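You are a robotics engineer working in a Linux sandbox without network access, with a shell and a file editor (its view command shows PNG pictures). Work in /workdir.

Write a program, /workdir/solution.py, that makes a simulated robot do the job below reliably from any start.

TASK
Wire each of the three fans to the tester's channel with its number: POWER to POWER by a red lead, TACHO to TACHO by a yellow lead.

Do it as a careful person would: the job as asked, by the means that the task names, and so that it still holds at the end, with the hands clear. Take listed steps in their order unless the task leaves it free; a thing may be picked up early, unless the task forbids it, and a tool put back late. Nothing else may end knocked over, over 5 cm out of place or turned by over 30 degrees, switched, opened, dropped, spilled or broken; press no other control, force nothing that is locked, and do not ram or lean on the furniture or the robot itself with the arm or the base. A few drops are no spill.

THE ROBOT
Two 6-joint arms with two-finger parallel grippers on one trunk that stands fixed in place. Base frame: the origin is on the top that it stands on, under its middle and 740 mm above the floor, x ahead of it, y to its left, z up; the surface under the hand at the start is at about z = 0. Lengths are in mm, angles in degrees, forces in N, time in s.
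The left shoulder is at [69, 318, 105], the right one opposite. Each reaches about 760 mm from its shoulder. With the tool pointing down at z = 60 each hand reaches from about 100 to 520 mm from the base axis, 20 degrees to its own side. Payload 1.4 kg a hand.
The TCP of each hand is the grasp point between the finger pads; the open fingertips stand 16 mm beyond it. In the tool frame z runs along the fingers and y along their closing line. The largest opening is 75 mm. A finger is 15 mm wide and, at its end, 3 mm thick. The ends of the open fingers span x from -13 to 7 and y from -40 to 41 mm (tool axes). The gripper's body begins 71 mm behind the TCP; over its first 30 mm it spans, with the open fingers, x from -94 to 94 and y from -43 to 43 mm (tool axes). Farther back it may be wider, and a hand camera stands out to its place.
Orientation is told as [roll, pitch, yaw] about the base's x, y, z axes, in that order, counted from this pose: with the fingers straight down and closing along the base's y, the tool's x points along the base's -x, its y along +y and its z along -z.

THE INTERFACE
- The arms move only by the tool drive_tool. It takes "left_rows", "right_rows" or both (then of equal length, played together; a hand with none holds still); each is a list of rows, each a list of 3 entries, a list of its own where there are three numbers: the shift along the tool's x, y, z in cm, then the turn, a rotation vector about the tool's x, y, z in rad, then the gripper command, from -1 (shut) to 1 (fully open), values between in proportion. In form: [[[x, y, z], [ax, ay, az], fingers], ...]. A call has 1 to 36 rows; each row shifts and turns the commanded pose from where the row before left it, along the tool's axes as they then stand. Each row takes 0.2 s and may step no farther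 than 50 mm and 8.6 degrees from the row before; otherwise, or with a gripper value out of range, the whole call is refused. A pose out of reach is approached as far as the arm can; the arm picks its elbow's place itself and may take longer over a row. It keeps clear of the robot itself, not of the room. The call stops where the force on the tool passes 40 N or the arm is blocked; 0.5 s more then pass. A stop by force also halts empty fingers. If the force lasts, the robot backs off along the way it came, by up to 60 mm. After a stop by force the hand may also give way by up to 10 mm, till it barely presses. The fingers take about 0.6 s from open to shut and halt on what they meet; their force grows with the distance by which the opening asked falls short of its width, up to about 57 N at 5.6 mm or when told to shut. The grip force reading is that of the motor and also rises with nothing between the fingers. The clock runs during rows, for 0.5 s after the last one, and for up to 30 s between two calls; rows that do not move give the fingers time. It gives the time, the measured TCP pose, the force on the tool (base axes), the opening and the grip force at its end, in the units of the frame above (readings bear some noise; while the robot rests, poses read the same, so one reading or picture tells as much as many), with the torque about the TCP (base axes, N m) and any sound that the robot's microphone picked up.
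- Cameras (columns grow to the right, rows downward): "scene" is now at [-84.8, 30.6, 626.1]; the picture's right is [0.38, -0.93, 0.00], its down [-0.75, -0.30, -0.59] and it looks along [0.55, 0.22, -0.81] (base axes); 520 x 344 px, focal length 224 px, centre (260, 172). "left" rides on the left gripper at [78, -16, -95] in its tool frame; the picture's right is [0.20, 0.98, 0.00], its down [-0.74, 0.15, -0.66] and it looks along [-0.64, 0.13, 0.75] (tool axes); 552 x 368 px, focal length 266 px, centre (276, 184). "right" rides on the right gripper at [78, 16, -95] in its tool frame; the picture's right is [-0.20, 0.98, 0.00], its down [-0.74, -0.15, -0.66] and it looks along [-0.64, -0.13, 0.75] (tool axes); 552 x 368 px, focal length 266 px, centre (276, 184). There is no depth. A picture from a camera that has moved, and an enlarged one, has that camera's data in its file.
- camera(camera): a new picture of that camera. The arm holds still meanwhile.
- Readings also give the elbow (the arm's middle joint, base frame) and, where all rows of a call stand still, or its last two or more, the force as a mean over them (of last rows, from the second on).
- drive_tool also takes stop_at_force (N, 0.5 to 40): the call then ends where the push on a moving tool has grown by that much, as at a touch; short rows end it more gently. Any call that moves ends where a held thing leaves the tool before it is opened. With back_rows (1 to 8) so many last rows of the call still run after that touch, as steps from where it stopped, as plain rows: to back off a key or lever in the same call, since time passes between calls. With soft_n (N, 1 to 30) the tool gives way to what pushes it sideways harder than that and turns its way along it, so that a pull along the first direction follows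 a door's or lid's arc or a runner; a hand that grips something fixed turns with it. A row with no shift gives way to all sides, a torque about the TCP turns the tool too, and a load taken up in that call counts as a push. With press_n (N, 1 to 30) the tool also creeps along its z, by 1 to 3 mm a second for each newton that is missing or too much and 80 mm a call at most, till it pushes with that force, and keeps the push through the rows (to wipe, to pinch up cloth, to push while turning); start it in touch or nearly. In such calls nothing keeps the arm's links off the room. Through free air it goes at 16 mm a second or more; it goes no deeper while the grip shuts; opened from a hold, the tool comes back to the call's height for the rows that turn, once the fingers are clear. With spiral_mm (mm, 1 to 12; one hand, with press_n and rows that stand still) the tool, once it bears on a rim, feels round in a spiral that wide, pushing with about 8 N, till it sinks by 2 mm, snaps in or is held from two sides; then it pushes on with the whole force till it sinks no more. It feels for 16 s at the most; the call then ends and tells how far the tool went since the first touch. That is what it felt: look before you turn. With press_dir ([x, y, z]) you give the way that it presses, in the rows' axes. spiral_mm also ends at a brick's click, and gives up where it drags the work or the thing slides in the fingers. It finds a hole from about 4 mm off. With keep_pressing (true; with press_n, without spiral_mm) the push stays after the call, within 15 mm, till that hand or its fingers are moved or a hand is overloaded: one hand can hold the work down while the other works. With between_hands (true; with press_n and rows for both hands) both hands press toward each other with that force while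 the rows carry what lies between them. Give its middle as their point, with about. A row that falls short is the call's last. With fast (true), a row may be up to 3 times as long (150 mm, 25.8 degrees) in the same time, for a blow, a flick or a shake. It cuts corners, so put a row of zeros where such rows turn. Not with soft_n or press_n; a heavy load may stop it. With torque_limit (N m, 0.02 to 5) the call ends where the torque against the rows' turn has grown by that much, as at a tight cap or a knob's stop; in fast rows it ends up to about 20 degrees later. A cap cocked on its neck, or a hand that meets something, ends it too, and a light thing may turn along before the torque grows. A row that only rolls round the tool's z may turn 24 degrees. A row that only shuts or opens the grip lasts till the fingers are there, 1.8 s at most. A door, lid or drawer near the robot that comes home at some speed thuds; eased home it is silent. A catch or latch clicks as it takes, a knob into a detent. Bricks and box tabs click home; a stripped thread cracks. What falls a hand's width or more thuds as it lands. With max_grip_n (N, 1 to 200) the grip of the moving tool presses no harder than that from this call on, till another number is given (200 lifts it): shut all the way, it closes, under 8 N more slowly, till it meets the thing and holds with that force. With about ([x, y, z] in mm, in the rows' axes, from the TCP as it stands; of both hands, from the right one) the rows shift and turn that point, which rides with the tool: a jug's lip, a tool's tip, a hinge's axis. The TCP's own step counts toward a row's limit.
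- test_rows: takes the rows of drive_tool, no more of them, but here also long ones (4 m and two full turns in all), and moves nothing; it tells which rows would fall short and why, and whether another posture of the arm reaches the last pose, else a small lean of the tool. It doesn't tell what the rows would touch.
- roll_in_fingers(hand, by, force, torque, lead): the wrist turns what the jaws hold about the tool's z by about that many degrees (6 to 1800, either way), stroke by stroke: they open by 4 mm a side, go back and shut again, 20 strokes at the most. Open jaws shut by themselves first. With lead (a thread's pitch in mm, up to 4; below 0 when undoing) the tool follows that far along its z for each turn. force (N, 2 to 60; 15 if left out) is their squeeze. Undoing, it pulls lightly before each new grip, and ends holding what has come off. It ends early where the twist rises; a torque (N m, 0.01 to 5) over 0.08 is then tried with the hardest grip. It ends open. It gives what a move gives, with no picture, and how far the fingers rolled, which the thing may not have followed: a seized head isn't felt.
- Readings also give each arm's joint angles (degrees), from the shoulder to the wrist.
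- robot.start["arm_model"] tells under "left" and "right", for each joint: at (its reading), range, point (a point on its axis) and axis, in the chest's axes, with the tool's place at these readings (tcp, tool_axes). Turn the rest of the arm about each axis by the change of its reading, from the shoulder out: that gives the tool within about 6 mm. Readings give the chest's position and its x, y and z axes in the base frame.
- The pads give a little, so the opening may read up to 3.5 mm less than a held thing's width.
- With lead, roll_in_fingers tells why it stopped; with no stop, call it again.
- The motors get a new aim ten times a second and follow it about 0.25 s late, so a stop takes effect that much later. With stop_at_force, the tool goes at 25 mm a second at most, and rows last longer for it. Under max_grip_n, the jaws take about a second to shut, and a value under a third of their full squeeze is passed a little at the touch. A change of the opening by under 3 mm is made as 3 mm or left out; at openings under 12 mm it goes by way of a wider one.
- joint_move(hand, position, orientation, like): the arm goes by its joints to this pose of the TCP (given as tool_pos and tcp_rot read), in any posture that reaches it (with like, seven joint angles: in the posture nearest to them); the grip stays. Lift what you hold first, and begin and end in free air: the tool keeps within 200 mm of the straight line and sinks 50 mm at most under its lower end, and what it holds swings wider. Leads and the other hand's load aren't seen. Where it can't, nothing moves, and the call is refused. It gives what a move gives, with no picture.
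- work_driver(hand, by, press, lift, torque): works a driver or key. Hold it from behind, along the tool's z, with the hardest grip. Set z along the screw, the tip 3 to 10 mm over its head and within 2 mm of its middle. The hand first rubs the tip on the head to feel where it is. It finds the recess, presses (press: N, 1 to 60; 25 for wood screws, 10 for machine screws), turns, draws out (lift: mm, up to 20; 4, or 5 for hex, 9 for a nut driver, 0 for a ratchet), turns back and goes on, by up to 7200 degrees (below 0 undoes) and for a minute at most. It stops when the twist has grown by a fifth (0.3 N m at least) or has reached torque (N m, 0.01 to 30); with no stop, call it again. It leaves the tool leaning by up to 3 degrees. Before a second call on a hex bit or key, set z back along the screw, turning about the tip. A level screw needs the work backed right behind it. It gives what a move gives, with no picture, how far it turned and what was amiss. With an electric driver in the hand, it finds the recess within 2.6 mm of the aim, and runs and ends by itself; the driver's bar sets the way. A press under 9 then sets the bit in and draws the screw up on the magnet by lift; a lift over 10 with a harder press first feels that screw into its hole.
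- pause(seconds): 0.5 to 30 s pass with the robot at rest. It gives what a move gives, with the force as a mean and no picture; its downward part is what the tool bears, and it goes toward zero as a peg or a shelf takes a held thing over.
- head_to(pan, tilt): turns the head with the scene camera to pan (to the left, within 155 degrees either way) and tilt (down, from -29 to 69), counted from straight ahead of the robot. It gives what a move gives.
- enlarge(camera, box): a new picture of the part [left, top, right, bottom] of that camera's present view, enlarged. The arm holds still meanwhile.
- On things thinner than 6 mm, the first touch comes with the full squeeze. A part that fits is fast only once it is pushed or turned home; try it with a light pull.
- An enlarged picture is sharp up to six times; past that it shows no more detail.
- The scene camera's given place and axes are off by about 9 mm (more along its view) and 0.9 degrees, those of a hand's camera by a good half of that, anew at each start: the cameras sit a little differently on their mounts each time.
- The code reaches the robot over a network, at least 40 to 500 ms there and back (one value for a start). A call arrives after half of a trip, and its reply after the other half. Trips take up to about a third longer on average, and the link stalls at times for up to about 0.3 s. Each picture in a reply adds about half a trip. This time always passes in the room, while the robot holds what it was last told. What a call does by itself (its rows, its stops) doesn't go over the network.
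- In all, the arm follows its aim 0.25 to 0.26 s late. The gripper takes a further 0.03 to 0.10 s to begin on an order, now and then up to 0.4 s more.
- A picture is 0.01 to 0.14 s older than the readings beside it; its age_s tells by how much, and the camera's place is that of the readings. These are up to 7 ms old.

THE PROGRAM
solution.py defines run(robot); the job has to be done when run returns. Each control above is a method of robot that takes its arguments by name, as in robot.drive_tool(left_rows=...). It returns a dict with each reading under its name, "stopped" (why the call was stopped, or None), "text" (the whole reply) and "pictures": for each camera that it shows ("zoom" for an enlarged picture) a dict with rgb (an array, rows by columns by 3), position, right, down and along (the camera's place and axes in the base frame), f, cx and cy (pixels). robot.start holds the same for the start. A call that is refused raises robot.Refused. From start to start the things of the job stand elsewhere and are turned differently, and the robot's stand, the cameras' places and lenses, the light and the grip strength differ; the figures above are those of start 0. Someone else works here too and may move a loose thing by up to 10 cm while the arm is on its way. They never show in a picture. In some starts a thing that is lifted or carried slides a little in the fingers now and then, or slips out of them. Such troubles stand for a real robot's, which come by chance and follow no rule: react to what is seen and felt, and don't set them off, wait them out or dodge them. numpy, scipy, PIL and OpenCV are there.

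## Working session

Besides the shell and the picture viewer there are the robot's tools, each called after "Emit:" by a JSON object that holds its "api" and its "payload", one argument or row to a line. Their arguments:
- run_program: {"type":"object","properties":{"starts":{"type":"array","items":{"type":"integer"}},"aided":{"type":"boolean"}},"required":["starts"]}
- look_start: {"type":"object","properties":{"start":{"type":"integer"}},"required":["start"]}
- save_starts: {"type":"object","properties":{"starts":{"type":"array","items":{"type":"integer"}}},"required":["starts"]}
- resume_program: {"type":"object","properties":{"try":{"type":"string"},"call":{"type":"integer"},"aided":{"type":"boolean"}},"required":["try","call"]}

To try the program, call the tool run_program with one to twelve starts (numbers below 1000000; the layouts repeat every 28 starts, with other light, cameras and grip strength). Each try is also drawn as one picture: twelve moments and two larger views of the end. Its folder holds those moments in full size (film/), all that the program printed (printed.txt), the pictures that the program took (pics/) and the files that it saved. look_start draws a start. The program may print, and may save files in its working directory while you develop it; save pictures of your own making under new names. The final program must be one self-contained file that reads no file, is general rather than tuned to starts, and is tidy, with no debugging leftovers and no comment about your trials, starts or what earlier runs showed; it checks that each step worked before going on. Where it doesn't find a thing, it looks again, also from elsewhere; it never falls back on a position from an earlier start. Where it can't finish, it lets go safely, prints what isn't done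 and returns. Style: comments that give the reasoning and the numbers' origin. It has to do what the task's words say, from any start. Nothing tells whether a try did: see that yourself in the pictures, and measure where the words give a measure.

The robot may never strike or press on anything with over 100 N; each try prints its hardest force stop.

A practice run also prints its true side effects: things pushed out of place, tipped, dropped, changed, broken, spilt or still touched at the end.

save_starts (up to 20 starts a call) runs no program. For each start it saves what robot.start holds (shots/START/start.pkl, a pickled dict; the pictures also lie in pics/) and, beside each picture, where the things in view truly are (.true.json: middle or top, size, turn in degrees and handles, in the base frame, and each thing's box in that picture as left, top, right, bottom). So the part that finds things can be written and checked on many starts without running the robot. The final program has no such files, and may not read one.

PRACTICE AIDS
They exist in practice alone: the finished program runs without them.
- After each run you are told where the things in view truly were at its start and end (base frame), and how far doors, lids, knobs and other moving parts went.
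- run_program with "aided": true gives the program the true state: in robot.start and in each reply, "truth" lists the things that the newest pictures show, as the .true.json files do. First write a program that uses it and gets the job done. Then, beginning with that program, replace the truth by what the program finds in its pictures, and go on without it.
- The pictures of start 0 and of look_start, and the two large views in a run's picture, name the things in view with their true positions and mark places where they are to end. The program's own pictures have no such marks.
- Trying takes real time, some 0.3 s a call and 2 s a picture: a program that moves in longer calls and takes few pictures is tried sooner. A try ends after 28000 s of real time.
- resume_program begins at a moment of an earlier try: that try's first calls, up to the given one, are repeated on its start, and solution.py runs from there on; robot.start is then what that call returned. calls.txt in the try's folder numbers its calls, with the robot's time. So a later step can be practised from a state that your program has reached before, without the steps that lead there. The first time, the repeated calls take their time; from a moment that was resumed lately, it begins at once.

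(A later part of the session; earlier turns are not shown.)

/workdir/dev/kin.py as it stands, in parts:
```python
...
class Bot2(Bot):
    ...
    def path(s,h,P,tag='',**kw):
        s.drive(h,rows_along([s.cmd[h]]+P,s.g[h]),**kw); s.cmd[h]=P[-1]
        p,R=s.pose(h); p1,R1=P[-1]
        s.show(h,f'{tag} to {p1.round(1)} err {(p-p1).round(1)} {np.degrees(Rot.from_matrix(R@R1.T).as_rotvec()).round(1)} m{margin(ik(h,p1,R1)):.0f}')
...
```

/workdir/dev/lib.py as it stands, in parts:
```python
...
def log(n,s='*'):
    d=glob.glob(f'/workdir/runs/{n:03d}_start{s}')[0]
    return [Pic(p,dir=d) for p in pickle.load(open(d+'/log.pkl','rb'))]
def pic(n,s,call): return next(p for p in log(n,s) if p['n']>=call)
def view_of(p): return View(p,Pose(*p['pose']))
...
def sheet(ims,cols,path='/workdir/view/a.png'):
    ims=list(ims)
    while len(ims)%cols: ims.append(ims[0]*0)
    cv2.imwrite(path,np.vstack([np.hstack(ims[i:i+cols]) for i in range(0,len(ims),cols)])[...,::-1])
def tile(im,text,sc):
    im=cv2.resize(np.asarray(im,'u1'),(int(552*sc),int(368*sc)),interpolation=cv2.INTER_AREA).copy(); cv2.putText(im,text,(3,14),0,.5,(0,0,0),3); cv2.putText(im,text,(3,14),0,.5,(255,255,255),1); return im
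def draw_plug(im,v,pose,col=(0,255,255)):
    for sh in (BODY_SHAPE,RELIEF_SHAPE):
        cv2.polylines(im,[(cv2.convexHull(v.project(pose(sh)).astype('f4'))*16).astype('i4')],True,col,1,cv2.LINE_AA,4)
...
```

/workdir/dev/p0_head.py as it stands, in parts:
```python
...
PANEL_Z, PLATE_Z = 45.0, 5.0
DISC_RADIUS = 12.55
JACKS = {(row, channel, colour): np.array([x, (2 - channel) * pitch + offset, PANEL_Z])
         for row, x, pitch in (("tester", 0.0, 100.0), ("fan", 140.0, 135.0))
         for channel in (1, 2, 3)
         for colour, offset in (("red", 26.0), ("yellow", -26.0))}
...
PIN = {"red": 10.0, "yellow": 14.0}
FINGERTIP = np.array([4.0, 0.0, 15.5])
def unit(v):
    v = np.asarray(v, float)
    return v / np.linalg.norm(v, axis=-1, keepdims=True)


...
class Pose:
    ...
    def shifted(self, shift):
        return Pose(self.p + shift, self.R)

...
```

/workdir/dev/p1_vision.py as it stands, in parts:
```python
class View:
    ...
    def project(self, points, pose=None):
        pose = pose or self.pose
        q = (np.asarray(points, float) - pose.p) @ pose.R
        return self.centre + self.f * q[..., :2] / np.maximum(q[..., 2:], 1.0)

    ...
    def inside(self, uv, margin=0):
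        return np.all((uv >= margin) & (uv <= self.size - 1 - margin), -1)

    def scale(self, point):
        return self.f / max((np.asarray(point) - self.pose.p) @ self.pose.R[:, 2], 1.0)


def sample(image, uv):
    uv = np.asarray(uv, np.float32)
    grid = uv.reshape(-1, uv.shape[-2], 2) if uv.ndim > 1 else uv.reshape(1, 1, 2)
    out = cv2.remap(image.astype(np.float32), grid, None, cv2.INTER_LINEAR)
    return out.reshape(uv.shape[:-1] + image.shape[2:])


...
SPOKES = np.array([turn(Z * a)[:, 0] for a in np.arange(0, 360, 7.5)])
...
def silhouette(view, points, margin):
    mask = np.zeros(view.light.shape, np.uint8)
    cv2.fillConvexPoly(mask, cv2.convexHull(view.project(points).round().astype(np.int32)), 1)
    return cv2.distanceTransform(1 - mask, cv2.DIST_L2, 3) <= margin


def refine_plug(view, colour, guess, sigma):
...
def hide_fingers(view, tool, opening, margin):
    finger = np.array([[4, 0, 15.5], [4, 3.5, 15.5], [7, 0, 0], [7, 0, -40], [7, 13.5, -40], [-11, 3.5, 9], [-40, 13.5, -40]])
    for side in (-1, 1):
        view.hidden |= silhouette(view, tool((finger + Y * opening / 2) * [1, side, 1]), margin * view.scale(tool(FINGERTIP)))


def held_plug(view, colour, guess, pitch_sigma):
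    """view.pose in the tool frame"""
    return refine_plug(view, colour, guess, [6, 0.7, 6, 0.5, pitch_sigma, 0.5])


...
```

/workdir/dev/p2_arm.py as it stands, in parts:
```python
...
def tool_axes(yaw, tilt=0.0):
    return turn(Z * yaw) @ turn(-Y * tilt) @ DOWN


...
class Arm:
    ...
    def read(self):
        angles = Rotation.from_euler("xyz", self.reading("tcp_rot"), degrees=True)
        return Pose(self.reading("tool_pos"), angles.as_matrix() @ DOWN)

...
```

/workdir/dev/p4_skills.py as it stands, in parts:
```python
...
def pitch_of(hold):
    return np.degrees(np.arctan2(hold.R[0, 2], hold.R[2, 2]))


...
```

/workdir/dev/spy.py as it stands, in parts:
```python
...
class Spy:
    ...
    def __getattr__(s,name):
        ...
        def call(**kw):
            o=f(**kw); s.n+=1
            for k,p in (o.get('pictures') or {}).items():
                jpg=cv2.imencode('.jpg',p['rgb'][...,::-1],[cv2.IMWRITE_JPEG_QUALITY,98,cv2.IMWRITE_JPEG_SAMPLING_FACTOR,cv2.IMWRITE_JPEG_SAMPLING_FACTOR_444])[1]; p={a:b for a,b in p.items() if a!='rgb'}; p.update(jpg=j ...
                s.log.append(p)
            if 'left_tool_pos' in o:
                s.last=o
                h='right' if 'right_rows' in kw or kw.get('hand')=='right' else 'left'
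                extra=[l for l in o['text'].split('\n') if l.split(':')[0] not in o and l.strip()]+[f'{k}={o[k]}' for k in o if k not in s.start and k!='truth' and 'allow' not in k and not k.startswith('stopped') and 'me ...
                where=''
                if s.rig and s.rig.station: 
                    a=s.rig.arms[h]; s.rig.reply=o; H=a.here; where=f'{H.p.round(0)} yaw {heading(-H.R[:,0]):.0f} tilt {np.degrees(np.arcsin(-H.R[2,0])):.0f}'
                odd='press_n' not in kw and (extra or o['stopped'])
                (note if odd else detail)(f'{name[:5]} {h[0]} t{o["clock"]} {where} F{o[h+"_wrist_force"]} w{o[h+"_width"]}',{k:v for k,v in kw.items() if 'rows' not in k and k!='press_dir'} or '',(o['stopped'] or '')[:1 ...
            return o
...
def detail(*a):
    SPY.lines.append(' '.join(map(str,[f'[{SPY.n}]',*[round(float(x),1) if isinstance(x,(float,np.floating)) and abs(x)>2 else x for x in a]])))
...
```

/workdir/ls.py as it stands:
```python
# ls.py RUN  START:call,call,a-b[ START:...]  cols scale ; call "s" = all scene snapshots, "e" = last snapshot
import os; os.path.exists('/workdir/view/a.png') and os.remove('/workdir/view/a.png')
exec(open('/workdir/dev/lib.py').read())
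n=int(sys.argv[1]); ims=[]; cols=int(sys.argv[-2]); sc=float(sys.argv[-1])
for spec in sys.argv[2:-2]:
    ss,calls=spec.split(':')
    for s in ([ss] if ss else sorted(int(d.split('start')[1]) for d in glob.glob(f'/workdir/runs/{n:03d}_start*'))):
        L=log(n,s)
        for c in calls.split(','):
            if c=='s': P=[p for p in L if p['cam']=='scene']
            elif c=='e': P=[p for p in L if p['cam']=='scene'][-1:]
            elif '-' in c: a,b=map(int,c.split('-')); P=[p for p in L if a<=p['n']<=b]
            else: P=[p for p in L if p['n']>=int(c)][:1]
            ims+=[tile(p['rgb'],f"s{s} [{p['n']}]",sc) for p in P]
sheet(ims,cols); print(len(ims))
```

View /workdir/view/a.png

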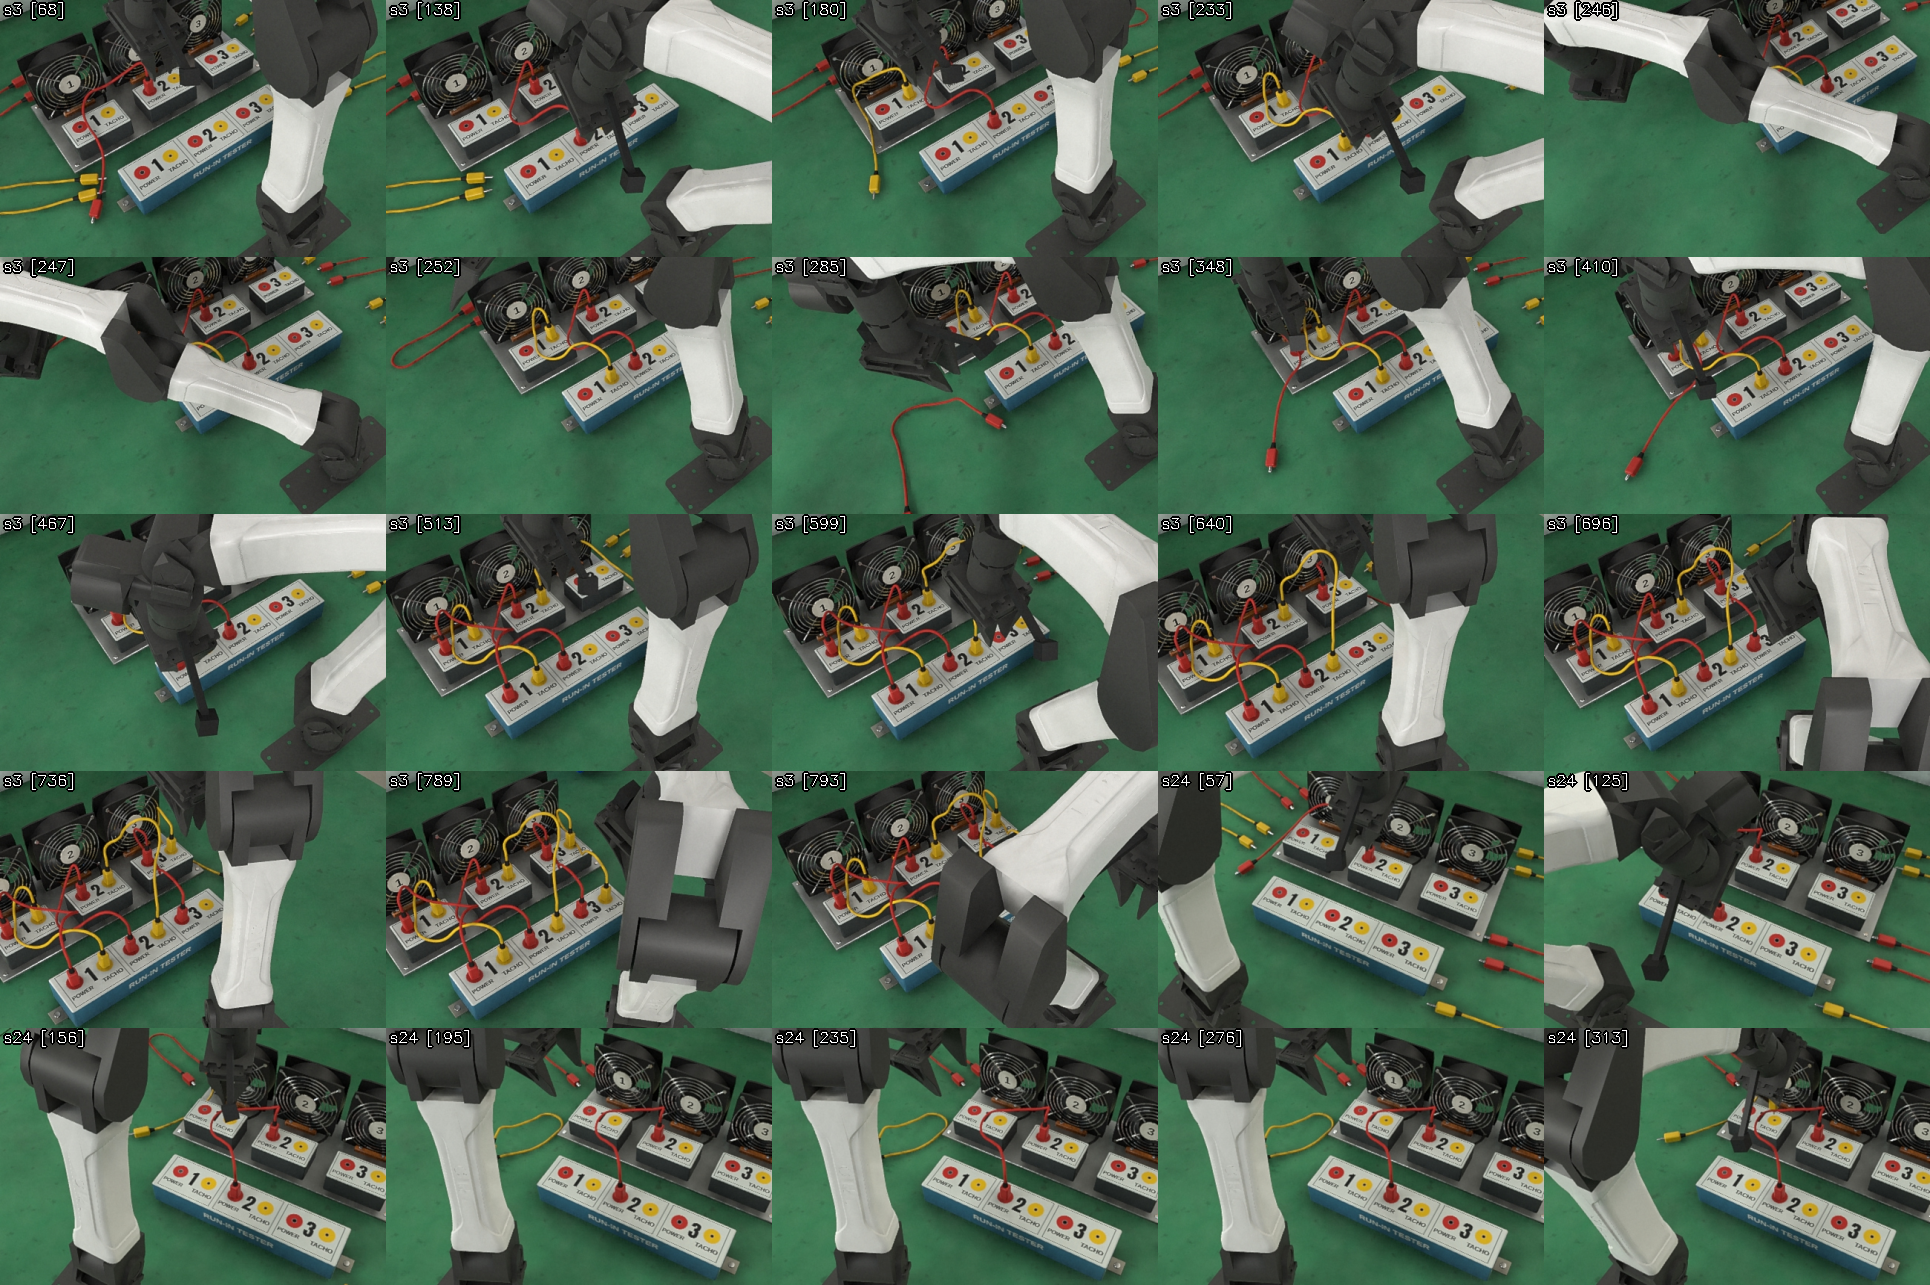

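```bash
cd /workdir; sed -i "s/and 'allow' not in k and not k.startswith('stopped')/and 'allow' not in k and not k.startswith('stop')/" dev/spy.py; cat > n.sh <<'E'
#!/bin/sh
# n.sh RUN START [from to] : notes, or all details in a range of calls
f=/workdir/runs/$(printf %03d $1)_start$2/detail.txt
if [ -z "$3" ]; then grep -h '^\*' $f | grep -v "  \['stops so far" | grep -E "${G:-.}" | cut -c2-${W:-200}; else awk -F'[][]' -v a=$3 -v b=$4 '$2>=a && $2<=b' $f | sed "s/\['stops so.*//" | cut -c1-${W:-160}; fi
E
./n.sh 27 24 150 160; ./n.sh 27 24 305 313; ./n.sh 27 3 233 246;  python3 ls.py 27 24:151,153,155,310,312 3:235-242,323,325,328,330,334,342,345,347 5 0.7
```

```text
[150] drive l t288.5 [ 54. 141.  95.] yaw 0 tilt 19 F[1.5, -1.1, 0.0] w13.1   
[151] hold [-3.7  0.1 32.2] 15 0.97
*[151] push y 140.0 p0 81 tilt -10 [1. 2. 0.] [ 24. -15.  -5.] -> [-4.  0. 32.] 15 True
[152] drive l t292.2 [128. 106. 116.] yaw 20 tilt 15 F[-1.3, 0.0, 0.4] w13.1   
[153] orient 147
[154] drive l t294.2 [129. 104. 104.] yaw 19 tilt 15 F[-0.9, 1.1, -0.2] w13.1   
[155] hold [-11.1   0.7  36.4] 7 0.48
*[155] TROUBLE lost sight of the yellow plug in the fingers
[157] drive l t296.7 [128. 105. 130.] yaw 19 tilt 14 F[-1.9, 0.8, -1.8] w13.1   
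*[157] lay y(-10,275,7)@165q0 pitch 15 cost 4
[158] drive l t302.6 [ -6. 273.  75.] yaw -14 tilt -28 F[0.1, -0.3, -1.0] w13.1   
[159] drive l t304.9 [-12. 275.  51.] yaw -15 tilt -29 F[0.0, -0.9, 2.8] w13.1   
[160] drive l t305.9 [-12. 274.  49.] yaw -15 tilt -29 F[0.6, -1.3, 2.7] w30.1   
[305] hold [ 9.8 -0.  20.9] 36 0.76
*[305] draw out to [ 15. 326.   7.] 120 0
[306] drive l t552.9 [-45. 246. 366.] yaw 39 tilt 54 F[-0.4, 1.3, -1.2] w13.4   
[307] drive l t555.7 [-45. 334. 368.] yaw 53 tilt 54 F[-0.8, -0.8, -0.8] w13.4   
[308] drive l t560.7 [-38. 321. 221.] yaw 50 tilt 45 F[-1.0, 0.7, 0.5] w13.4   
[309] drive l t567.1 [133. 110. 111.] yaw 0 tilt 35 F[0.1, 0.9, 0.5] w13.4   
[310] orient 163
[311] drive l t569.1 [136. 110.  96.] yaw -0 tilt 36 F[0.6, 1.1, 1.0] w13.4   
[312] hold [-9.8  4.7 42.5] 37 0.44
*[312] TROUBLE lost sight of the yellow plug in the fingers
*[233] tow right [29, 34]
[234] drive r t441.6 [274. 293.  78.] yaw 134 tilt -18 F[8.5, 8.1, 1.5] w39.9   
[235] drive r t443.9 [277. 300.  40.] yaw 137 tilt -19 F[7.2, 6.7, 1.3] w39.9   
[237] drive r t445.8 [277. 298.  28.] yaw 137 tilt -20 F[3.3, 3.2, 0.2] w29.8   
[239] drive r t447.3 [278. 299.  27.] yaw 137 tilt -20 F[2.9, 2.8, -0.4] w29.8   
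[241] drive r t449.6 [278. 298.  22.] yaw 137 tilt -21 F[3.9, 3.6, 4.8] w29.8   
[242] drive r t451.7 [282. 301.  23.] yaw 136 tilt -21 F[1.2, 0.9, 2.8] w0.0 {'max_grip_n': 30}  
[243] drive r t453.9 [279. 299.  59.] yaw 137 tilt -21 F[-4.2, -3.5, -1.6] w0.0   
*[243] cord [283. 297.   2.] yaw 137 tilt/lean [-20. -10.] 0.0
[244] drive r t455.0 [279. 299.  58.] yaw 137 tilt -21 F[-2.8, -1.7, -0.5] w30.0   
[245] drive r t456.6 [270. 293.  78.] yaw 139 tilt -20 F[-9.7, -8.4, -3.1] w30.0   
*[246] TROUBLE missed the red cord
16
```

View /workdir/view/a.png

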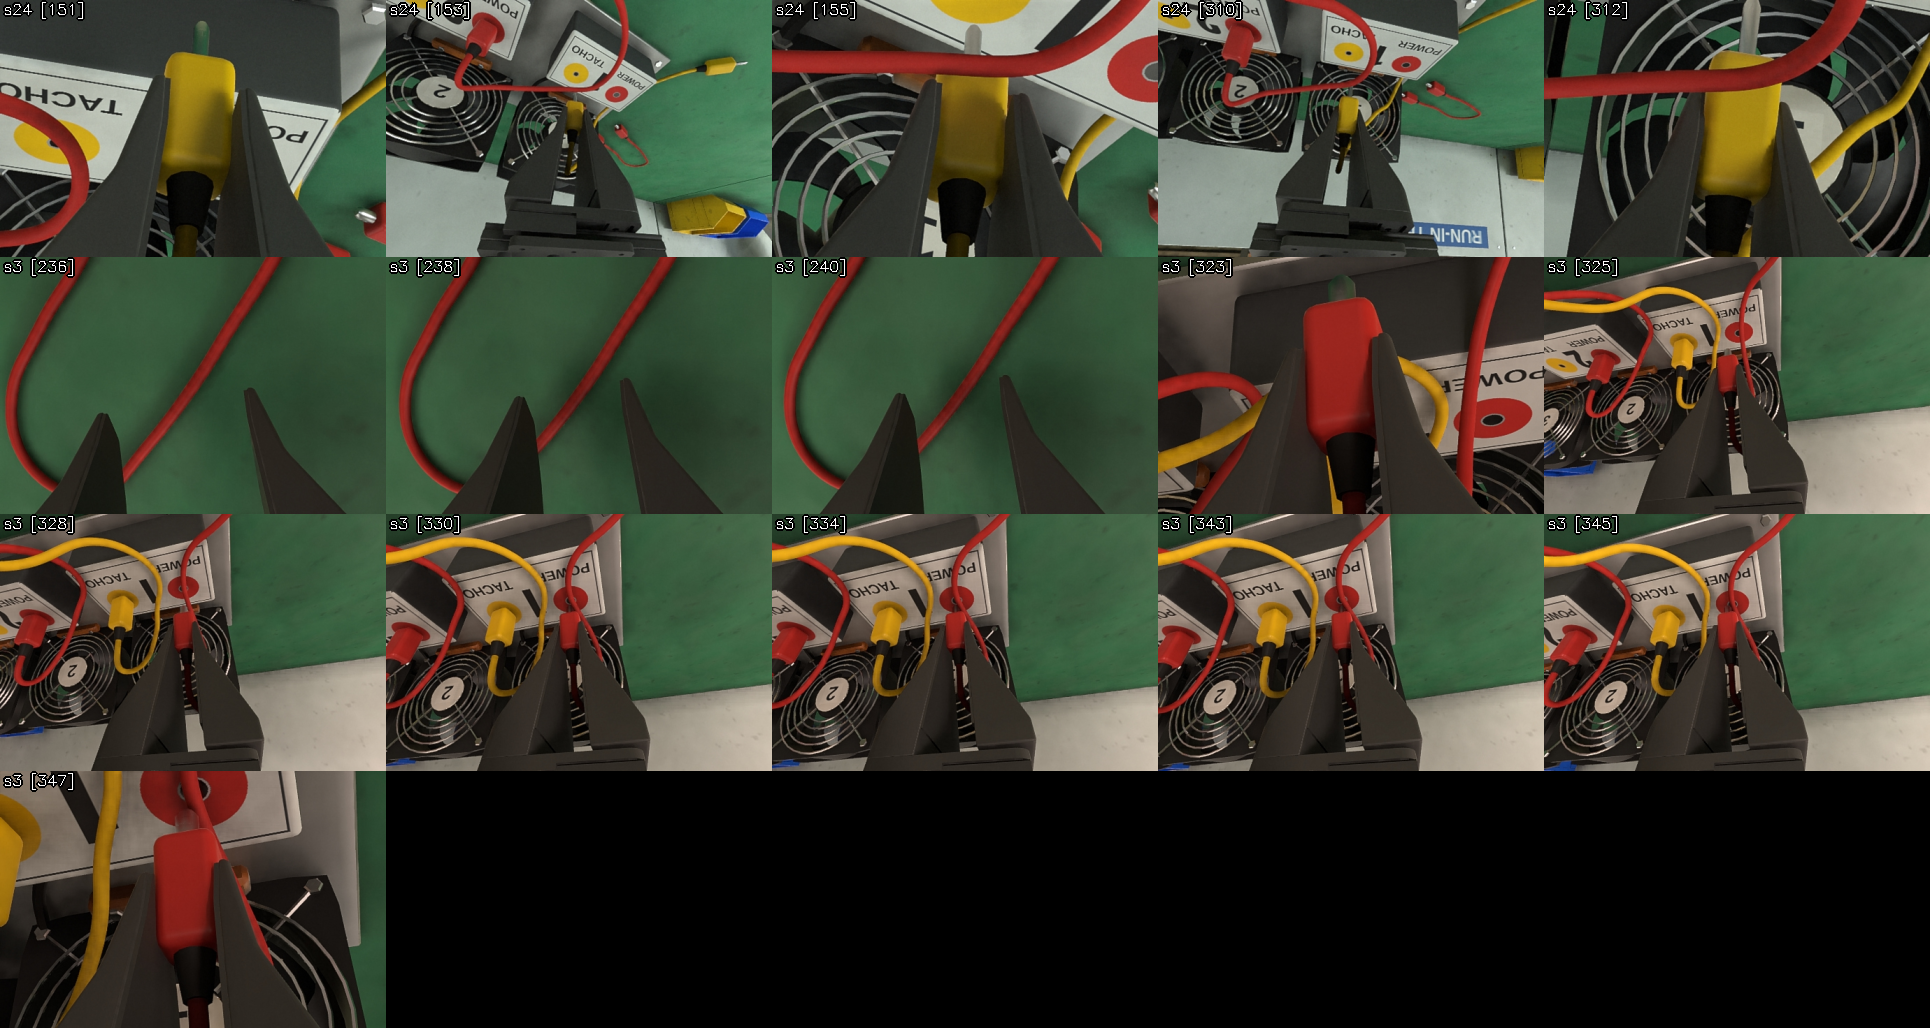

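```bash
cd /workdir; ls -la --time-style=full-iso runs/027_start3 runs/027_start24 | cut -c24-120; python3 - <<'E'
exec(open('/workdir/dev/lib.py').read())
for p in log(27,3):
    if p['n'] in (236,240,247,270,274): print(p['n'],p['r']['right_joint angles'],p['r']['right_elbow'],p['r']['right_tool_pos'])
E
./n.sh 27 3 | tail -n 32
```

```text
nt     4096 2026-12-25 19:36:23.135042797 +0000 .
nt     4096 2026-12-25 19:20:37.915008250 +0000 ..
nt     6644 1970-01-01 00:00:00.000000000 +0000 calls.txt
nt    20393 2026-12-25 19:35:42.208329422 +0000 detail.txt
nt     4096 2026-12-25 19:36:22.671042780 +0000 film
nt  1478980 1970-01-01 00:00:00.000000000 +0000 film.png
nt 17898388 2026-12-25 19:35:42.207041301 +0000 log.pkl
nt    12288 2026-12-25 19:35:05.685002109 +0000 pics
nt       77 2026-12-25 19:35:42.208329422 +0000 printed.txt
nt    64430 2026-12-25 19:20:37.920348272 +0000 solution.py



nt     4096 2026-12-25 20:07:38.843111352 +0000 .
nt     4096 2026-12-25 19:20:37.915008250 +0000 ..
nt    17202 1970-01-01 00:00:00.000000000 +0000 calls.txt
nt    68096 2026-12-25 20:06:57.912227961 +0000 detail.txt
nt     4096 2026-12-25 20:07:38.371111335 +0000 film
nt  1274188 1970-01-01 00:00:00.000000000 +0000 film.png
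nt 34826516 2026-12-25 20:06:57.911109856 +0000 log.pkl
nt    24576 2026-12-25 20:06:57.813270847 +0000 pics
nt       48 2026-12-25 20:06:57.912227961 +0000 printed.txt
nt    64430 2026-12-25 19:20:37.655613557 +0000 solution.py
236 [39.7, 59.2, 0.0, 40.4, 63.8, 104.5, -98.3] [249.9, -142.0, 240.0] [550.5, -0.9, 45.7]
240 [39.8, 57.1, 0.0, 47.6, 57.4, 105.0, -98.8] [246.0, -145.0, 247.9] [551.6, -1.5, 33.6]
247 [39.9, 60.9, 0.0, 28.2, 76.6, 105.3, -99.3] [252.0, -138.8, 233.0] [542.0, -8.2, 83.2]
270 [28.7, 54.8, 0.0, 43.3, 59.1, 82.8, -99.5] [267.2, -187.0, 256.8] [586.6, -37.3, 59.2]
274 [28.7, 59.7, 0.0, 39.2, 57.2, 82.9, -99.7] [277.0, -181.1, 238.0] [601.7, -28.8, 39.7]
[377] draw out to [-37. 338.   7.] 135 5
[394] push y 140.0 p0 81 tilt -10 [ 3.  4. -0.] [ 26. -27.  -5.] -> [-4.  0. 31.] 30 True
[407] insert ('fan', 1, 'red') yaw 0 tip [-0.3 -0.7  3.8] 0.1 107 -> [  0.6  -0.6 -10.1] True
[428] survey 2 [r(13,304,6)@125q100]
[430] grasp r(14,306,7)@125q94 yaw -55 tilt/lean [-20.   1.] cost 16
[453] push y 140.0 p0 70 tilt -7 [ 2.  4. -0.] [ 28. -17.  -7.] -> [-3. -0. 29.] 27 True
[464] insert ('tester', 1, 'red') yaw -10 tip [-0.  -0.6  1.7] 0.2 321 -> [ 0.5 -0.2 -9.9] True
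[473] survey 2 [y(-51,-280,7)@84q93, r(100,-269,8)@76q100, r(147,-281,8)@76q100, y(237,-261,10)@99q99, y(189,-269,11)@100q100, y(-5,-286,6)@83q96]
[475] grasp y(-50,-282,11)@83q96 yaw -97 tilt/lean [-20.   1.] cost 24
[483] draw out to [  15. -243.    7.] -120 51
[499] push y -140.0 p0 71 tilt -7 [ 2.  4. -0.] [ 20. -13.  -4.] -> [-4. -0. 32.] 17 True
[510] insert ('fan', 2, 'yellow') yaw 0 tip [ 0.3 -0.3  3.3] 0.2 204 -> [  0.2  -0.3 -14.1] True
[553] survey 3 [r(97,-269,6)@76q91, r(143,-280,6)@76q100, y(233,-259,8)@100q95, y(185,-267,9)@99q97, y(51,-225,8)@-148q100]
[555] grasp y(48,-225,9)@-150q86 yaw 31 tilt/lean [-7.  3.] cost 22
[577] push y -140.0 p0 66 tilt -6 [ 2.  2. -0.] [ 28. -12.  -6.] -> [-2. -0. 26.] 14 True
[596] insert ('tester', 2, 'yellow') yaw 0 tip [-0.3 -0.   2.4] 0.1 328 -> [  0.7  -0.2 -14.3] True
[601] grasp r(94,-272,6)@75q92 yaw -105 tilt/lean [-10.   0.] cost 22
[609] draw out to [ -21. -301.    7.] -130 3
[626] push y -140.0 p0 79 tilt -10 [2. 4. 0.] [ 26. -13.  -6.] -> [-4. -0. 33.] 14 True
[637] insert ('fan', 3, 'red') yaw 0 tip [-0.   0.   2.2] 0.1 124 -> [  0.3  -0.1 -10.2] True
[656] survey 1 [r(51,-234,7)@-150q100, y(186,-267,7)@100q96, y(232,-258,7)@100q94]
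[658] grasp r(50,-235,7)@-150q90 yaw 30 tilt/lean [-0.  0.] cost 37
[682] push y -140.0 p0 90 tilt -10 [ 2.  3. -0.] [ 31. -16.  -8.] -> [-4.  0. 28.] 30 True
[693] insert ('tester', 3, 'red') yaw 0 tip [-0.2  0.4  3.4] 0.3 297 -> [ 0.3 -0.  -9.8] True
[698] grasp y(185,-273,8)@100q94 yaw -80 tilt/lean [-0. 10.] cost 53
[706] draw out to [ -37. -338.    7.] -135 5
[722] push y -140.0 p0 90 tilt -10 [ 2.  1. -0.] [ 19. -13.  -4.] -> [-4. -0. 33.] 14 True
[733] insert ('fan', 3, 'yellow') yaw 0 tip [-0.1  0.7  1.8] 0.3 97 -> [  0.7  -0.2 -14.7] True
[749] survey 1 [y(48,-232,7)@-149q100]
[751] grasp y(47,-234,8)@-150q93 yaw 30 tilt/lean [-0.  1.] cost 52
[773] push y -140.0 p0 91 tilt -10 [ 3.  3. -0.] [ 27. -16.  -6.] -> [-6. -0. 31.] 24 True
[786] insert ('tester', 3, 'yellow') yaw 10 tip [-0.1  0.5  0.4] 0.4 231 -> [ -0.3  -0.  -13.5] True
```

```bash
cd /workdir; python3 - <<'E'
import glob,os,re,collections
runs=collections.defaultdict(list)
for d in sorted(glob.glob('runs/0[12]*_start*')):
    try:
        t0=os.path.getmtime(d+'/solution.py'); t1=os.path.getmtime(d+'/printed.txt')
        L=open(d+'/calls.txt').read().strip().split('\n')
        n=len([f for f in os.listdir(d+'/pics') if f.endswith('png')])
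        runs[d[5:8]].append((t0,t1,len(L),n,L[-1][:40],d[14:]))
    except Exception as e: pass
for k,v in list(runs.items())[-9:]:
    m=min(x[0] for x in v)
    print(k,' | '.join(f"s{x[5]} {x[0]-m:.0f}-{x[1]-m:.0f} c{x[2]} p{x[3]} {x[4].split()[1:3]}" for x in v))
E
head -5 runs/027_start3/calls.txt; nproc; ps aux --sort=-%cpu | head -5 | cut -c1-200
```

```text
017 s0 0-169 c85 p41 ['201.7', 's']
018 s0 0-77 c54 p25 ['115.4', 's'] | s3 0-74 c53 p25 ['95.8', 's']
019 s0 0-88 c50 p17 ['125.9', 's'] | s3 0-77 c46 p17 ['101.6', 's']
020 s0 0-363 c197 p57 ['398.8', 's'] | s3 0-547 c306 p85 ['598.7', 's']
021 s0 0-159 c68 p28 ['177.4', 's'] | s3 0-260 c111 p44 ['228.6', 's'] | s8 0-234 c108 p43 ['224.2', 's']
022 s0 0-1096 c425 p104 ['991.3', 's'] | s3 0-1389 c514 p134 ['1133.2', 's']
023 s0 0-1663 c747 p323 ['1419.9', 's'] | s3 0-382 c200 p81 ['408.9', 's']
024 s0 0-1716 c811 p354 ['1601.9', 's'] | s3 0-438 c309 p173 ['461.9', 's']
027 s24 0-905 c319 p168 ['585.2', 's'] | s3 0-2780 c793 p349 ['1471.3', 's']
1 0.1 s camera
2 0.3 s camera
3 2.6 s drive_tool
4 4.7 s drive_tool
5 8.0 s drive_tool
2
USER       PID %CPU %MEM    VSZ   RSS TTY      STAT START   TIME COMMAND
root         1  0.2  0.3  65380 13280 ?        S<Ll 15:31   0:48 /process_api --firecracker-init --addr 0.0.0.0:2024 --max-ws-buffer-size 32768 --block-local-connections --log-vsock-port 5002 --contro
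root      4645  0.1  0.0      0     0 ?        I    20:10   0:00 [kdamond.0]
root      3804  0.0  0.0      0     0 ?        I    18:21   0:01 [kworker/0:1-virtio_vsock]
```

```bash
cd /workdir; cat > /tmp/t1.py <<'E'
exec(open('/workdir/dev/lib.py').read())
def standing(jack,yaw=0): return Pose(JACKS[jack],tool_axes(yaw))
def look_at_jack(view,jack):
    place=JACKS[jack]; px=view.scale(place)
    view.hidden=silhouette(view,place+SPOKES*DISC_RADIUS,1.0*px)
    other='yellow' if jack[2]=='red' else 'red'
    view.hidden|=cv2.dilate(view.mask[other].astype('u1'),np.ones((int(2*px)|1,)*2,'u1'))>0
    fits=[refine_plug(view,jack[2],standing(jack,0).shifted(dz*Z),[0.7,0.7,5,1,1,15]) for dz in (0,5)]
    pose,q=max(fits,key=lambda f:f[1])
    hole=sample(view.mask[jack[2]],view.project(place+SPOKES*2)).mean()
    body=sample(view.mask[jack[2]],view.project(place+np.array([SPOKES[::6]*3+Z*z for z in (16,20,24)]))).mean()
    return pose.p[2]-PANEL_Z,q,hole,body
rows=[]
for run,s in ((27,3),(24,0)):
  for p in log(run,s):
    if 'pose' not in p or p['f']>300 or p['held'] or len(p['seated'])<4: continue
    v=view_of(p)
    if v.pose.p[2]<200: continue
    out=[]
    for jack in JACKS:
        place=JACKS[jack]
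        if not v.inside(v.project([place,place+45*Z]),8).all(): continue
        sl=np.degrees(np.arccos(unit(v.pose.p-place)[2]))
        dz,q,hole,body=look_at_jack(v,jack)
        out.append(f"{jack[0][0]}{jack[1]}{jack[2][0]}{'*' if jack in p['seated'] else ' '}{sl:.0f}:{dz:.1f}/{q*10:.0f}/{hole*9:.0f}{body*9:.0f}")
    print(run,p['n'],' '.join(out))
E
python3 /tmp/t1.py | cut -c1-260
```

```text
27 256 t1r 29:0.0/0/76 t1y*36:0.0/0/97 t2r*42:0.0/0/02 t2y 47:0.0/0/00 t3r 51:0.0/0/00 t3y 55:0.0/0/00 f1r 33:0.0/0/93 f1y*38:0.8/8/98 f2r*46:1.3/8/99 f2y 50:0.0/0/90 f3r 56:0.0/0/90 f3y 58:4.4/2/93
27 287 t1r 29:0.0/0/96 t1y*36:0.0/0/95 t2r*42:0.0/0/00 t2y 47:0.0/0/00 t3r 51:0.0/0/00 t3y 55:0.0/0/00 f1r 33:0.0/0/93 f1y*38:1.9/7/99 f2r*46:1.3/10/99 f2y 50:0.0/0/90 f3r 56:0.0/0/90 f3y 59:3.5/2/91
27 356 t1r 32:0.0/0/53 t1y*39:0.0/0/00 t2r*45:0.0/0/00 t2y 50:0.0/0/00 t3r 54:0.0/0/00 f1r 35:0.0/0/93 f1y*40:1.0/8/99 f2r*48:0.7/10/99 f2y 52:0.0/0/90 f3r 58:0.0/0/90
27 412 t1r 27:0.0/0/67 t1y*35:0.0/0/00 t2r*41:0.0/0/00 t2y 46:0.0/0/00 t3r 51:0.0/0/00 f1r*29:1.9/6/98 f1y*35:1.3/7/98 f2r*43:0.8/10/99 f2y 48:0.0/0/90 f3r 54:0.0/0/90
27 426 t1r 24:0.0/0/97 t1y*24:5.5/5/98 t2r*27:8.1/5/98 f1r*12:7.6/5/99 f1y*3:0.0/0/66 f2r*15:0.0/0/00 f2y 24:0.0/0/00
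27 470 t2y 32:0.0/0/00 t3r 26:0.0/0/00 t3y 22:0.0/0/03 f2y 26:0.0/0/97 f3r 13:0.0/0/89 f3y 7:0.0/0/98
27 473 
27 516 t2r*23:3.9/6/98 t2y 17:0.0/0/99 t3r 15:0.0/0/00 t3y 19:0.0/0/99 f1y*33:0.0/0/00 f2r*21:0.0/0/96 f2y*15:2.6/7/97 f3r 15:0.0/0/49 f3y 22:0.0/0/98
27 529 t2r*47:0.9/9/99 t2y 41:0.0/0/91 t3r 33:0.0/0/33 t3y 24:0.0/0/00 f1r*60:1.4/10/29 f1y*57:0.9/8/99 f2r*51:0.7/10/99 f2y*46:1.6/9/99 f3r 37:0.0/0/31 f3y 33:0.0/0/93
27 540 t1r*44:0.0/0/00 t1y*39:0.0/0/00 t2r*33:1.2/8/98 t2y 25:0.0/0/97 t3r 19:0.0/0/39 t3y 14:0.0/0/99 f1r*48:1.0/10/09 f1y*43:0.6/9/98 f2r*33:1.4/8/99 f2y*26:2.5/7/98 f3r 16:0.0/0/89 f3y 15:0.0/0/99
27 642 t2r*30:0.0/0/00 t2y*23:0.0/0/00 t3r 17:0.0/0/00 t3y 15:0.0/0/99 f2r*29:-0.1/8/98 f2y*22:15.7/4/96 f3r*13:10.3/6/99 f3y 16:0.0/0/99
27 739 t2y*25:0.0/0/00 t3r*18:0.0/0/00 t3y 13:0.0/0/58 f2r*33:0.9/7/08 f2y*26:0.2/7/96 f3r*16:4.5/6/99 f3y*15:5.6/7/97
24 242 t1r 27:0.0/0/86 t1y*35:1.1/7/99 t2r*41:1.2/9/09 t2y 46:0.0/0/20 t3r 51:0.0/0/90 t3y 55:0.0/0/90 f1r 32:0.0/0/93 f1y*37:2.5/7/99 f2r*45:2.1/10/99 f2y 49:0.0/0/90 f3r 55:0.0/0/90
24 261 t1r 27:0.0/0/86 t1y*35:3.8/6/99 t2r*41:1.2/10/09 t2y 46:0.0/0/30 t3r 51:0.0/0/90 t3y 54:0.0/0/90 f1r 32:0.0/0/93 f1y*37:2.8/7/99 f2r*45:1.3/10/99 f2y 49:0.0/0/90 f3r 55:0.0/0/90
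24 314 t1r 27:0.0/0/00 t1y*35:0.0/0/00 t2r*41:0.0/0/00 t2y 46:0.0/0/00 t3r 50:0.0/0/50 t3y 54:0.0/0/90 f1r*28:2.8/4/99 f1y*34:3.7/7/99 f2r*43:2.0/9/99 f2y 48:0.0/0/90 f3r 54:0.0/0/90 f3y 57:0.0/0/90
24 326 t1r 16:0.0/0/19 t1y*25:3.3/5/98 f1r*25:0.5/6/98
24 375 t2y 32:0.0/0/00 t3r 27:0.0/0/46 t3y 22:0.0/0/98 f2y 26:0.0/0/40 f3r 12:0.0/0/78 f3y 6:0.0/0/99
24 378 t3y 12:0.0/0/17
24 450 t2y 27:0.0/0/00 t3r 19:0.0/0/00 t3y 11:0.0/0/47 f2y 31:0.0/0/53 f3r 22:0.0/0/68 f3y 20:0.0/0/99
24 454 t3y 39:0.0/0/41
24 490 t2y 24:0.0/0/00 t3r 16:0.0/0/00 t3y 9:0.0/0/00 f2r*35:-0.0/8/99 f2y 28:0.0/0/95 f3r 20:0.0/0/98 f3y 19:0.0/0/99
24 494 t3y 35:0.0/0/62
24 496 f3r 32:0.0/0/03 f3y 37:0.0/0/51
24 541 t1r*50:0.0/0/00 t1y*45:0.0/0/00 t2r*40:0.0/0/80 t2y 33:0.0/0/93 t3r 26:0.0/0/86 t3y 18:0.0/0/99 f1r*53:1.4/10/99 f1y*50:0.0/0/94 f2r*42:0.9/9/99 f2y*36:3.8/10/99 f3r 26:0.0/0/96 f3y 21:0.0/0/98
24 544 t2y 40:0.0/0/81 t3r 32:0.0/0/00 t3y 24:0.0/0/77 f3r 25:0.0/0/06 f3y 18:0.0/0/69
24 546 t3r 17:0.0/0/09 t3y 27:0.0/0/76 f2y*37:6.4/7/99 f3r 41:0.0/0/81 f3y 44:0.0/0/90
24 650 t1r*55:0.0/0/00 t1y*51:0.0/0/00 t2r*46:0.0/0/00 t2y*41:0.0/0/00 t3r 35:0.0/0/92 t3y 27:0.0/0/96 f1r*58:0.0/0/00 f1y*54:-5.5/9/96 f2r*48:1.4/9/99 f2y*43:1.7/7/99 f3r*34:2.5/9/99 f3y 28:0.0/0/95
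24 758 t1y*52:0.0/0/00 t2r*48:0.0/0/00 t2y*43:0.0/0/00 t3r*37:-2.4/6/98 t3y 30:0.0/0/94 f1y*56:0.0/0/90 f2r*50:1.2/10/99 f2y*45:1.7/7/59 f3r*36:2.6/9/99 f3y*30:0.0/0/99
```

```bash
cd /workdir; cat > /tmp/t2.py <<'E'
exec(open('/workdir/dev/lib.py').read())
import re
for run,s in ((27,24),(27,3)):
    L={p['n']:p for p in log(run,s)}
    for line in open(f'/workdir/runs/{run:03d}_start{s}/detail.txt'):
        m=re.match(r'\[(\d+)\] hold',line)
        if not m: continue
        p=L[int(m[1])]; v=View(p,Pose(*p['mount'])); held=Pose(*p['held'])
        hide_fingers(v,Pose(0*Z,np.eye(3)),13,0.9)
        c=max(PIN,key=lambda c:sample(v.mask[c],v.project(held(np.outer(np.arange(-25,-3),Z)))).mean())
        h,q=held_plug(v,c,held,3)
        o='red' if c=='yellow' else 'yellow'
        v.hidden|=cv2.dilate(v.mask[o].astype('u1'),np.ones((int(2*v.scale(FINGERTIP))|1,)*2,'u1'))>0
        h2,q2=held_plug(v,c,held,3)
        if min(q,q2)<0.85 or np.linalg.norm(h.p-h2.p)>0.7: print(s,line.strip(),c[0],'| prior',held.p.round(1),round(pitch_of(held)),'|',h.p.round(1),round(pitch_of(h)),round(q,2),'|',h2.p.round(1),round(pitch_of(h2)),round(q2,2))
E
python3 /tmp/t2.py; grep -h doubt runs/027_start*/detail.txt | awk '{print $3,$4}' | sort -rn | awk '$1>0.95' | column -c 200 | head -40;  grep -c doubt runs/027_start*/detail.txt
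```

```text
24 [27] hold [14.4 -0.2 20.9] 61 0.88 r | prior [14.6  0.  18.5] 62 | [14.4 -0.2 20.9] 61 0.88 | [13.6  0.  21.8] 62 1.0
24 [97] hold [16.9 -0.  13.8] 67 0.83 r | prior [16.7  0.  12.4] 80 | [17.  -0.1 13.4] 70 0.82 | [14.3  1.2 14.3] 80 0.9
24 [155] hold [-11.1   0.7  36.4] 7 0.48 y | prior [-3.7  0.1 32.2] 15 | [-11.5   0.9  37.1] 8 0.53 | [-5.7  0.6 34.9] 16 0.95
24 [305] hold [ 9.8 -0.  20.9] 36 0.76 y | prior [ 8.4  0.  25.4] 35 | [ 9.7  0.  21.2] 37 0.74 | [ 9.7  0.  21.2] 37 0.74
24 [312] hold [-9.8  4.7 42.5] 37 0.44 y | prior [ 9.8 -0.  20.9] 36 | [-10.3   4.7  42.8] 36 0.42 | [ 8.8  0.2 21.8] 36 0.99
3 [109] hold [17.   0.1  8.3] 88 0.78 r | prior [17.   0.   9.2] 90 | [16.9  0.1  8.6] 88 0.78 | [13.9 -1.1  7.6] 98 0.67
3 [168] hold [-4.1  0.  32.9] 12 0.79 y | prior [-4.3 -0.  33.4] 12 | [-4.1  0.  32.9] 12 0.78 | [-4.1  0.  32.9] 12 0.78
3 [203] hold [16.5  0.4  8.4] 90 0.84 y | prior [17.  0.  9.] 90 | [16.5  0.4  8.3] 90 0.83 | [16.5  0.4  8.3] 90 0.83
3 [327] hold [ 7.   2.4 17.9] 12 0.64 r | prior [ 2.2  0.  27.4] 21 | [ 6.4  2.2 19.1] 13 0.59 | [ 4.7  1.8 23.3] 18 0.45
3 [347] hold [ 4.1  0.9 24.3] 18 0.59 r | prior [ 7.   2.4 17.9] 12 | [ 4.4  1.  24.2] 19 0.52 | [ 4.4  1.  24.2] 19 0.52
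3 [377] hold [16.5  0.3 13.3] 81 0.78 r | prior [16.8  0.  11.7] 82 | [16.5  0.3 13.5] 80 0.78 | [10.  -2.1 19.1] 85 0.88
3 [438] hold [14.  -0.  17.2] 70 0.81 r | prior [15.8  0.  15.7] 70 | [14.   0.  17.2] 70 0.82 | [10.5 -1.  21.1] 69 0.89
3 [609] hold [18.3 -0.1 14.2] 79 0.83 r | prior [16.7  0.  12.5] 80 | [18.3 -0.1 14.2] 79 0.83 | [11.9 -2.1 21. ] 81 0.83
3 [666] hold [16.4  0.1  8.6] 90 0.75 r | prior [17.  0.  9.] 90 | [16.4  0.1  8.4] 90 0.75 | [ 8.1 -2.5 13.8] 99 0.63
3 [759] hold [17.5  0.2  8.3] 91 0.84 y | prior [17.   0.   8.9] 90 | [17.5  0.2  8.2] 91 0.85 | [17.5  0.2  8.2] 91 0.85
runs/027_start24/detail.txt:93
runs/027_start3/detail.txt:138bash: column: command not found
```

```bash
cd /workdir; cat > /tmp/t3.py <<'E'
exec(open('/workdir/dev/lib.py').read())
ims=[]
_o=outline
def outline(*a):
    global UV
    UV=_o(*a); return UV
for s,n,c in ((3,327,'red'),(3,347,'red'),(3,168,'yellow'),(24,305,'yellow'),(3,666,'red'),(3,109,'red')):
    p=pic(27,s,n); v=View(p,Pose(*p['mount'])); held=Pose(*p['held'])
    hide_fingers(v,Pose(0*Z,np.eye(3)),13,0.9)
    h,q=held_plug(v,c,held,3); im=p['rgb']; draw_plug(im,v,h); draw_plug(im,v,held,(0,0,255))
    for u in UV: cv2.circle(im,tuple(u.round().astype(int)),1,(255,255,255),-1)
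    ims.append(tile(im,f'{n} {q:.2f}',1))
sheet(ims,3)
E
python3 /tmp/t3.py; grep -h doubt runs/027_start*/detail.txt | awk '$3>1.05{print $3,$4}' | sort -rn | paste - - - - ; grep -h doubt runs/027_start*/detail.txt | awk '{print $4}' | sed 's/@.*//' | sort | paste - - - - - - - - - - - - | head -22
```

```text
1.59 y(-14,279,14)@136/s-8r2q57	1.58 y(-14,278,14)@136/s-8r2q57	1.57 y(-14,279,14)@136/s-8r2q59	1.56 y(-22,257,58)@180/s30r42q36
1.56 y(-22,257,57)@180/s30r-45q33	1.56 y(-22,257,57)@-180/s30r45q33	1.33 y(-12,273,32)@174/s37r0q69	1.3 y(-16,281,12)@136q59
1.3 y(-16,281,11)@136q60	1.27 y(-16,281,11)@136q57	1.17 y(-15,276,30)@151/s-34r36q22	1.14 y(-15,276,29)@151/s-35r39q21
1.12 r(295,189,8)@-84q67			
r(-10,74,156)	r(-19,83,169)	r(100,154,12)	r(101,34,11)	r(101,35,12)	r(105,160,12)	r(108,65,12)	r(109,170,12)	r(112,69,12)	r(113,70,12)	r(120,53,11)	r(122,68,12)
r(122,86,52)	r(129,74,11)	r(129,96,77)	r(13,304,7)	r(130,124,52)	r(131,109,12)	r(132,-242,67)	r(132,90,52)	r(134,88,52)	r(136,139,125)	r(139,57,12)	r(140,51,40)
r(141,55,12)	r(142,118,90)	r(142,55,12)	r(143,169,104)	r(143,67,39)	r(144,103,12)	r(144,49,12)	r(144,66,37)	r(147,132,52)	r(147,28,92)	r(148,97,58)	r(151,115,86)
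r(151,160,121)	r(152,164,105)	r(153,55,28)	r(154,100,13)	r(154,39,12)	r(155,38,12)	r(158,46,104)	r(160,148,92)	r(160,51,12)	r(160,52,12)	r(160,80,12)	r(161,30,12)
r(161,51,26)	r(163,51,12)	r(164,50,12)	r(166,20,80)	r(167,42,23)	r(169,97,15)	r(170,126,61)	r(171,92,53)	r(172,38,12)	r(172,65,55)	r(172,72,82)	r(173,125,44)
r(173,18,75)	r(174,102,36)	r(174,62,38)	r(175,29,62)	r(176,-28,26)	r(176,94,76)	r(177,-14,38)	r(177,85,10)	r(182,61,21)	r(182,94,37)	r(186,-144,94)	r(188,148,60)
r(188,35,77)	r(189,164,47)	r(189,27,18)	r(191,-12,12)	r(191,140,36)	r(191,88,36)	r(196,-129,26)	r(196,115,37)	r(196,71,71)	r(197,-18,11)	r(199,87,12)	r(199,87,7)
r(201,59,66)	r(201,65,52)	r(202,80,54)	r(203,136,42)	r(204,-101,12)	r(205,4,40)	r(206,43,61)	r(207,150,12)	r(207,87,17)	r(208,-2,32)	r(208,107,44)	r(208,137,12)
r(209,88,31)	r(210,95,64)	r(211,68,12)	r(214,65,15)	r(215,29,10)	r(216,41,47)	r(219,-180,25)	r(219,102,45)	r(221,54,11)	r(222,85,13)	r(222,85,42)	r(223,113,52)
r(228,36,11)	r(232,35,12)	r(234,31,12)	r(237,-1,11)	r(238,52,15)	r(239,19,10)	r(247,-14,12)	r(248,205,66)	r(253,-25,15)	r(256,91,10)	r(264,79,13)	r(275,236,18)
r(276,234,7)	r(295,189,8)	r(297,200,56)	r(36,67,102)	r(38,72,101)	r(43,81,97)	r(48,73,89)	r(55,95,102)	r(60,44,65)	r(61,92,93)	r(85,93,48)	r(91,87,72)
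r(95,90,45)	y(-11,260,117)	y(-12,273,32)	y(-14,278,14)	y(-14,279,14)	y(-14,279,14)	y(-15,276,29)	y(-15,276,30)	y(-16,281,11)	y(-16,281,11)	y(-16,281,12)	y(-16,281,15)
y(-16,281,15)	y(-16,281,16)	y(-16,281,16)	y(-22,257,57)	y(-22,257,57)	y(-22,257,58)	y(0,241,84)	y(100,-19,50)	y(100,-197,12)	y(108,114,12)	y(108,115,12)	y(108,115,12)
y(108,136,12)	y(125,-2,51)	y(128,-6,76)	y(131,-180,12)	y(131,156,129)	y(15,66,87)	y(150,-12,78)	y(151,134,104)	y(156,129,96)	y(156,132,83)	y(157,104,83)	y(157,131,52)
y(159,130,52)	y(165,101,80)	y(167,-161,89)	y(167,-168,121)	y(17,57,77)	y(170,-151,104)	y(171,121,63)	y(172,-3,40)	y(174,-67,86)	y(179,10,23)	y(183,-162,33)	y(185,61,28)
y(186,67,35)	y(192,-115,98)	y(192,-136,78)	y(193,-121,85)	y(195,-173,12)	y(196,-165,33)	y(199,97,12)	y(200,-108,82)	y(200,51,20)	y(200,52,21)	y(201,108,28)	y(201,142,50)
y(202,-155,12)	y(202,-89,20)	y(202,55,15)	y(202,96,12)	y(203,-64,13)	y(203,95,29)	y(206,-78,12)	y(209,-18,12)	y(212,124,28)	y(213,-63,12)	y(215,-134,32)	y(216,182,12)
y(216,63,5)	y(217,-111,12)	y(218,-187,49)	y(219,-54,46)	y(232,-111,12)	y(236,170,12)	y(242,-86,49)	y(26,-14,52)	y(29,28,50)	y(38,145,7)	y(41,33,49)	y(42,-58,140)
y(5,220,122)	y(5,221,120)	y(56,-62,154)	y(57,-60,142)	y(61,-33,17)	y(62,31,8)	y(67,23,21)	y(70,-69,170)	y(73,-68,168)	y(85,102,7)	y(89,31,7)	y(89,31,7)
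y(95,60,7)	y(97,79,7)	y(98,-50,161)									
```

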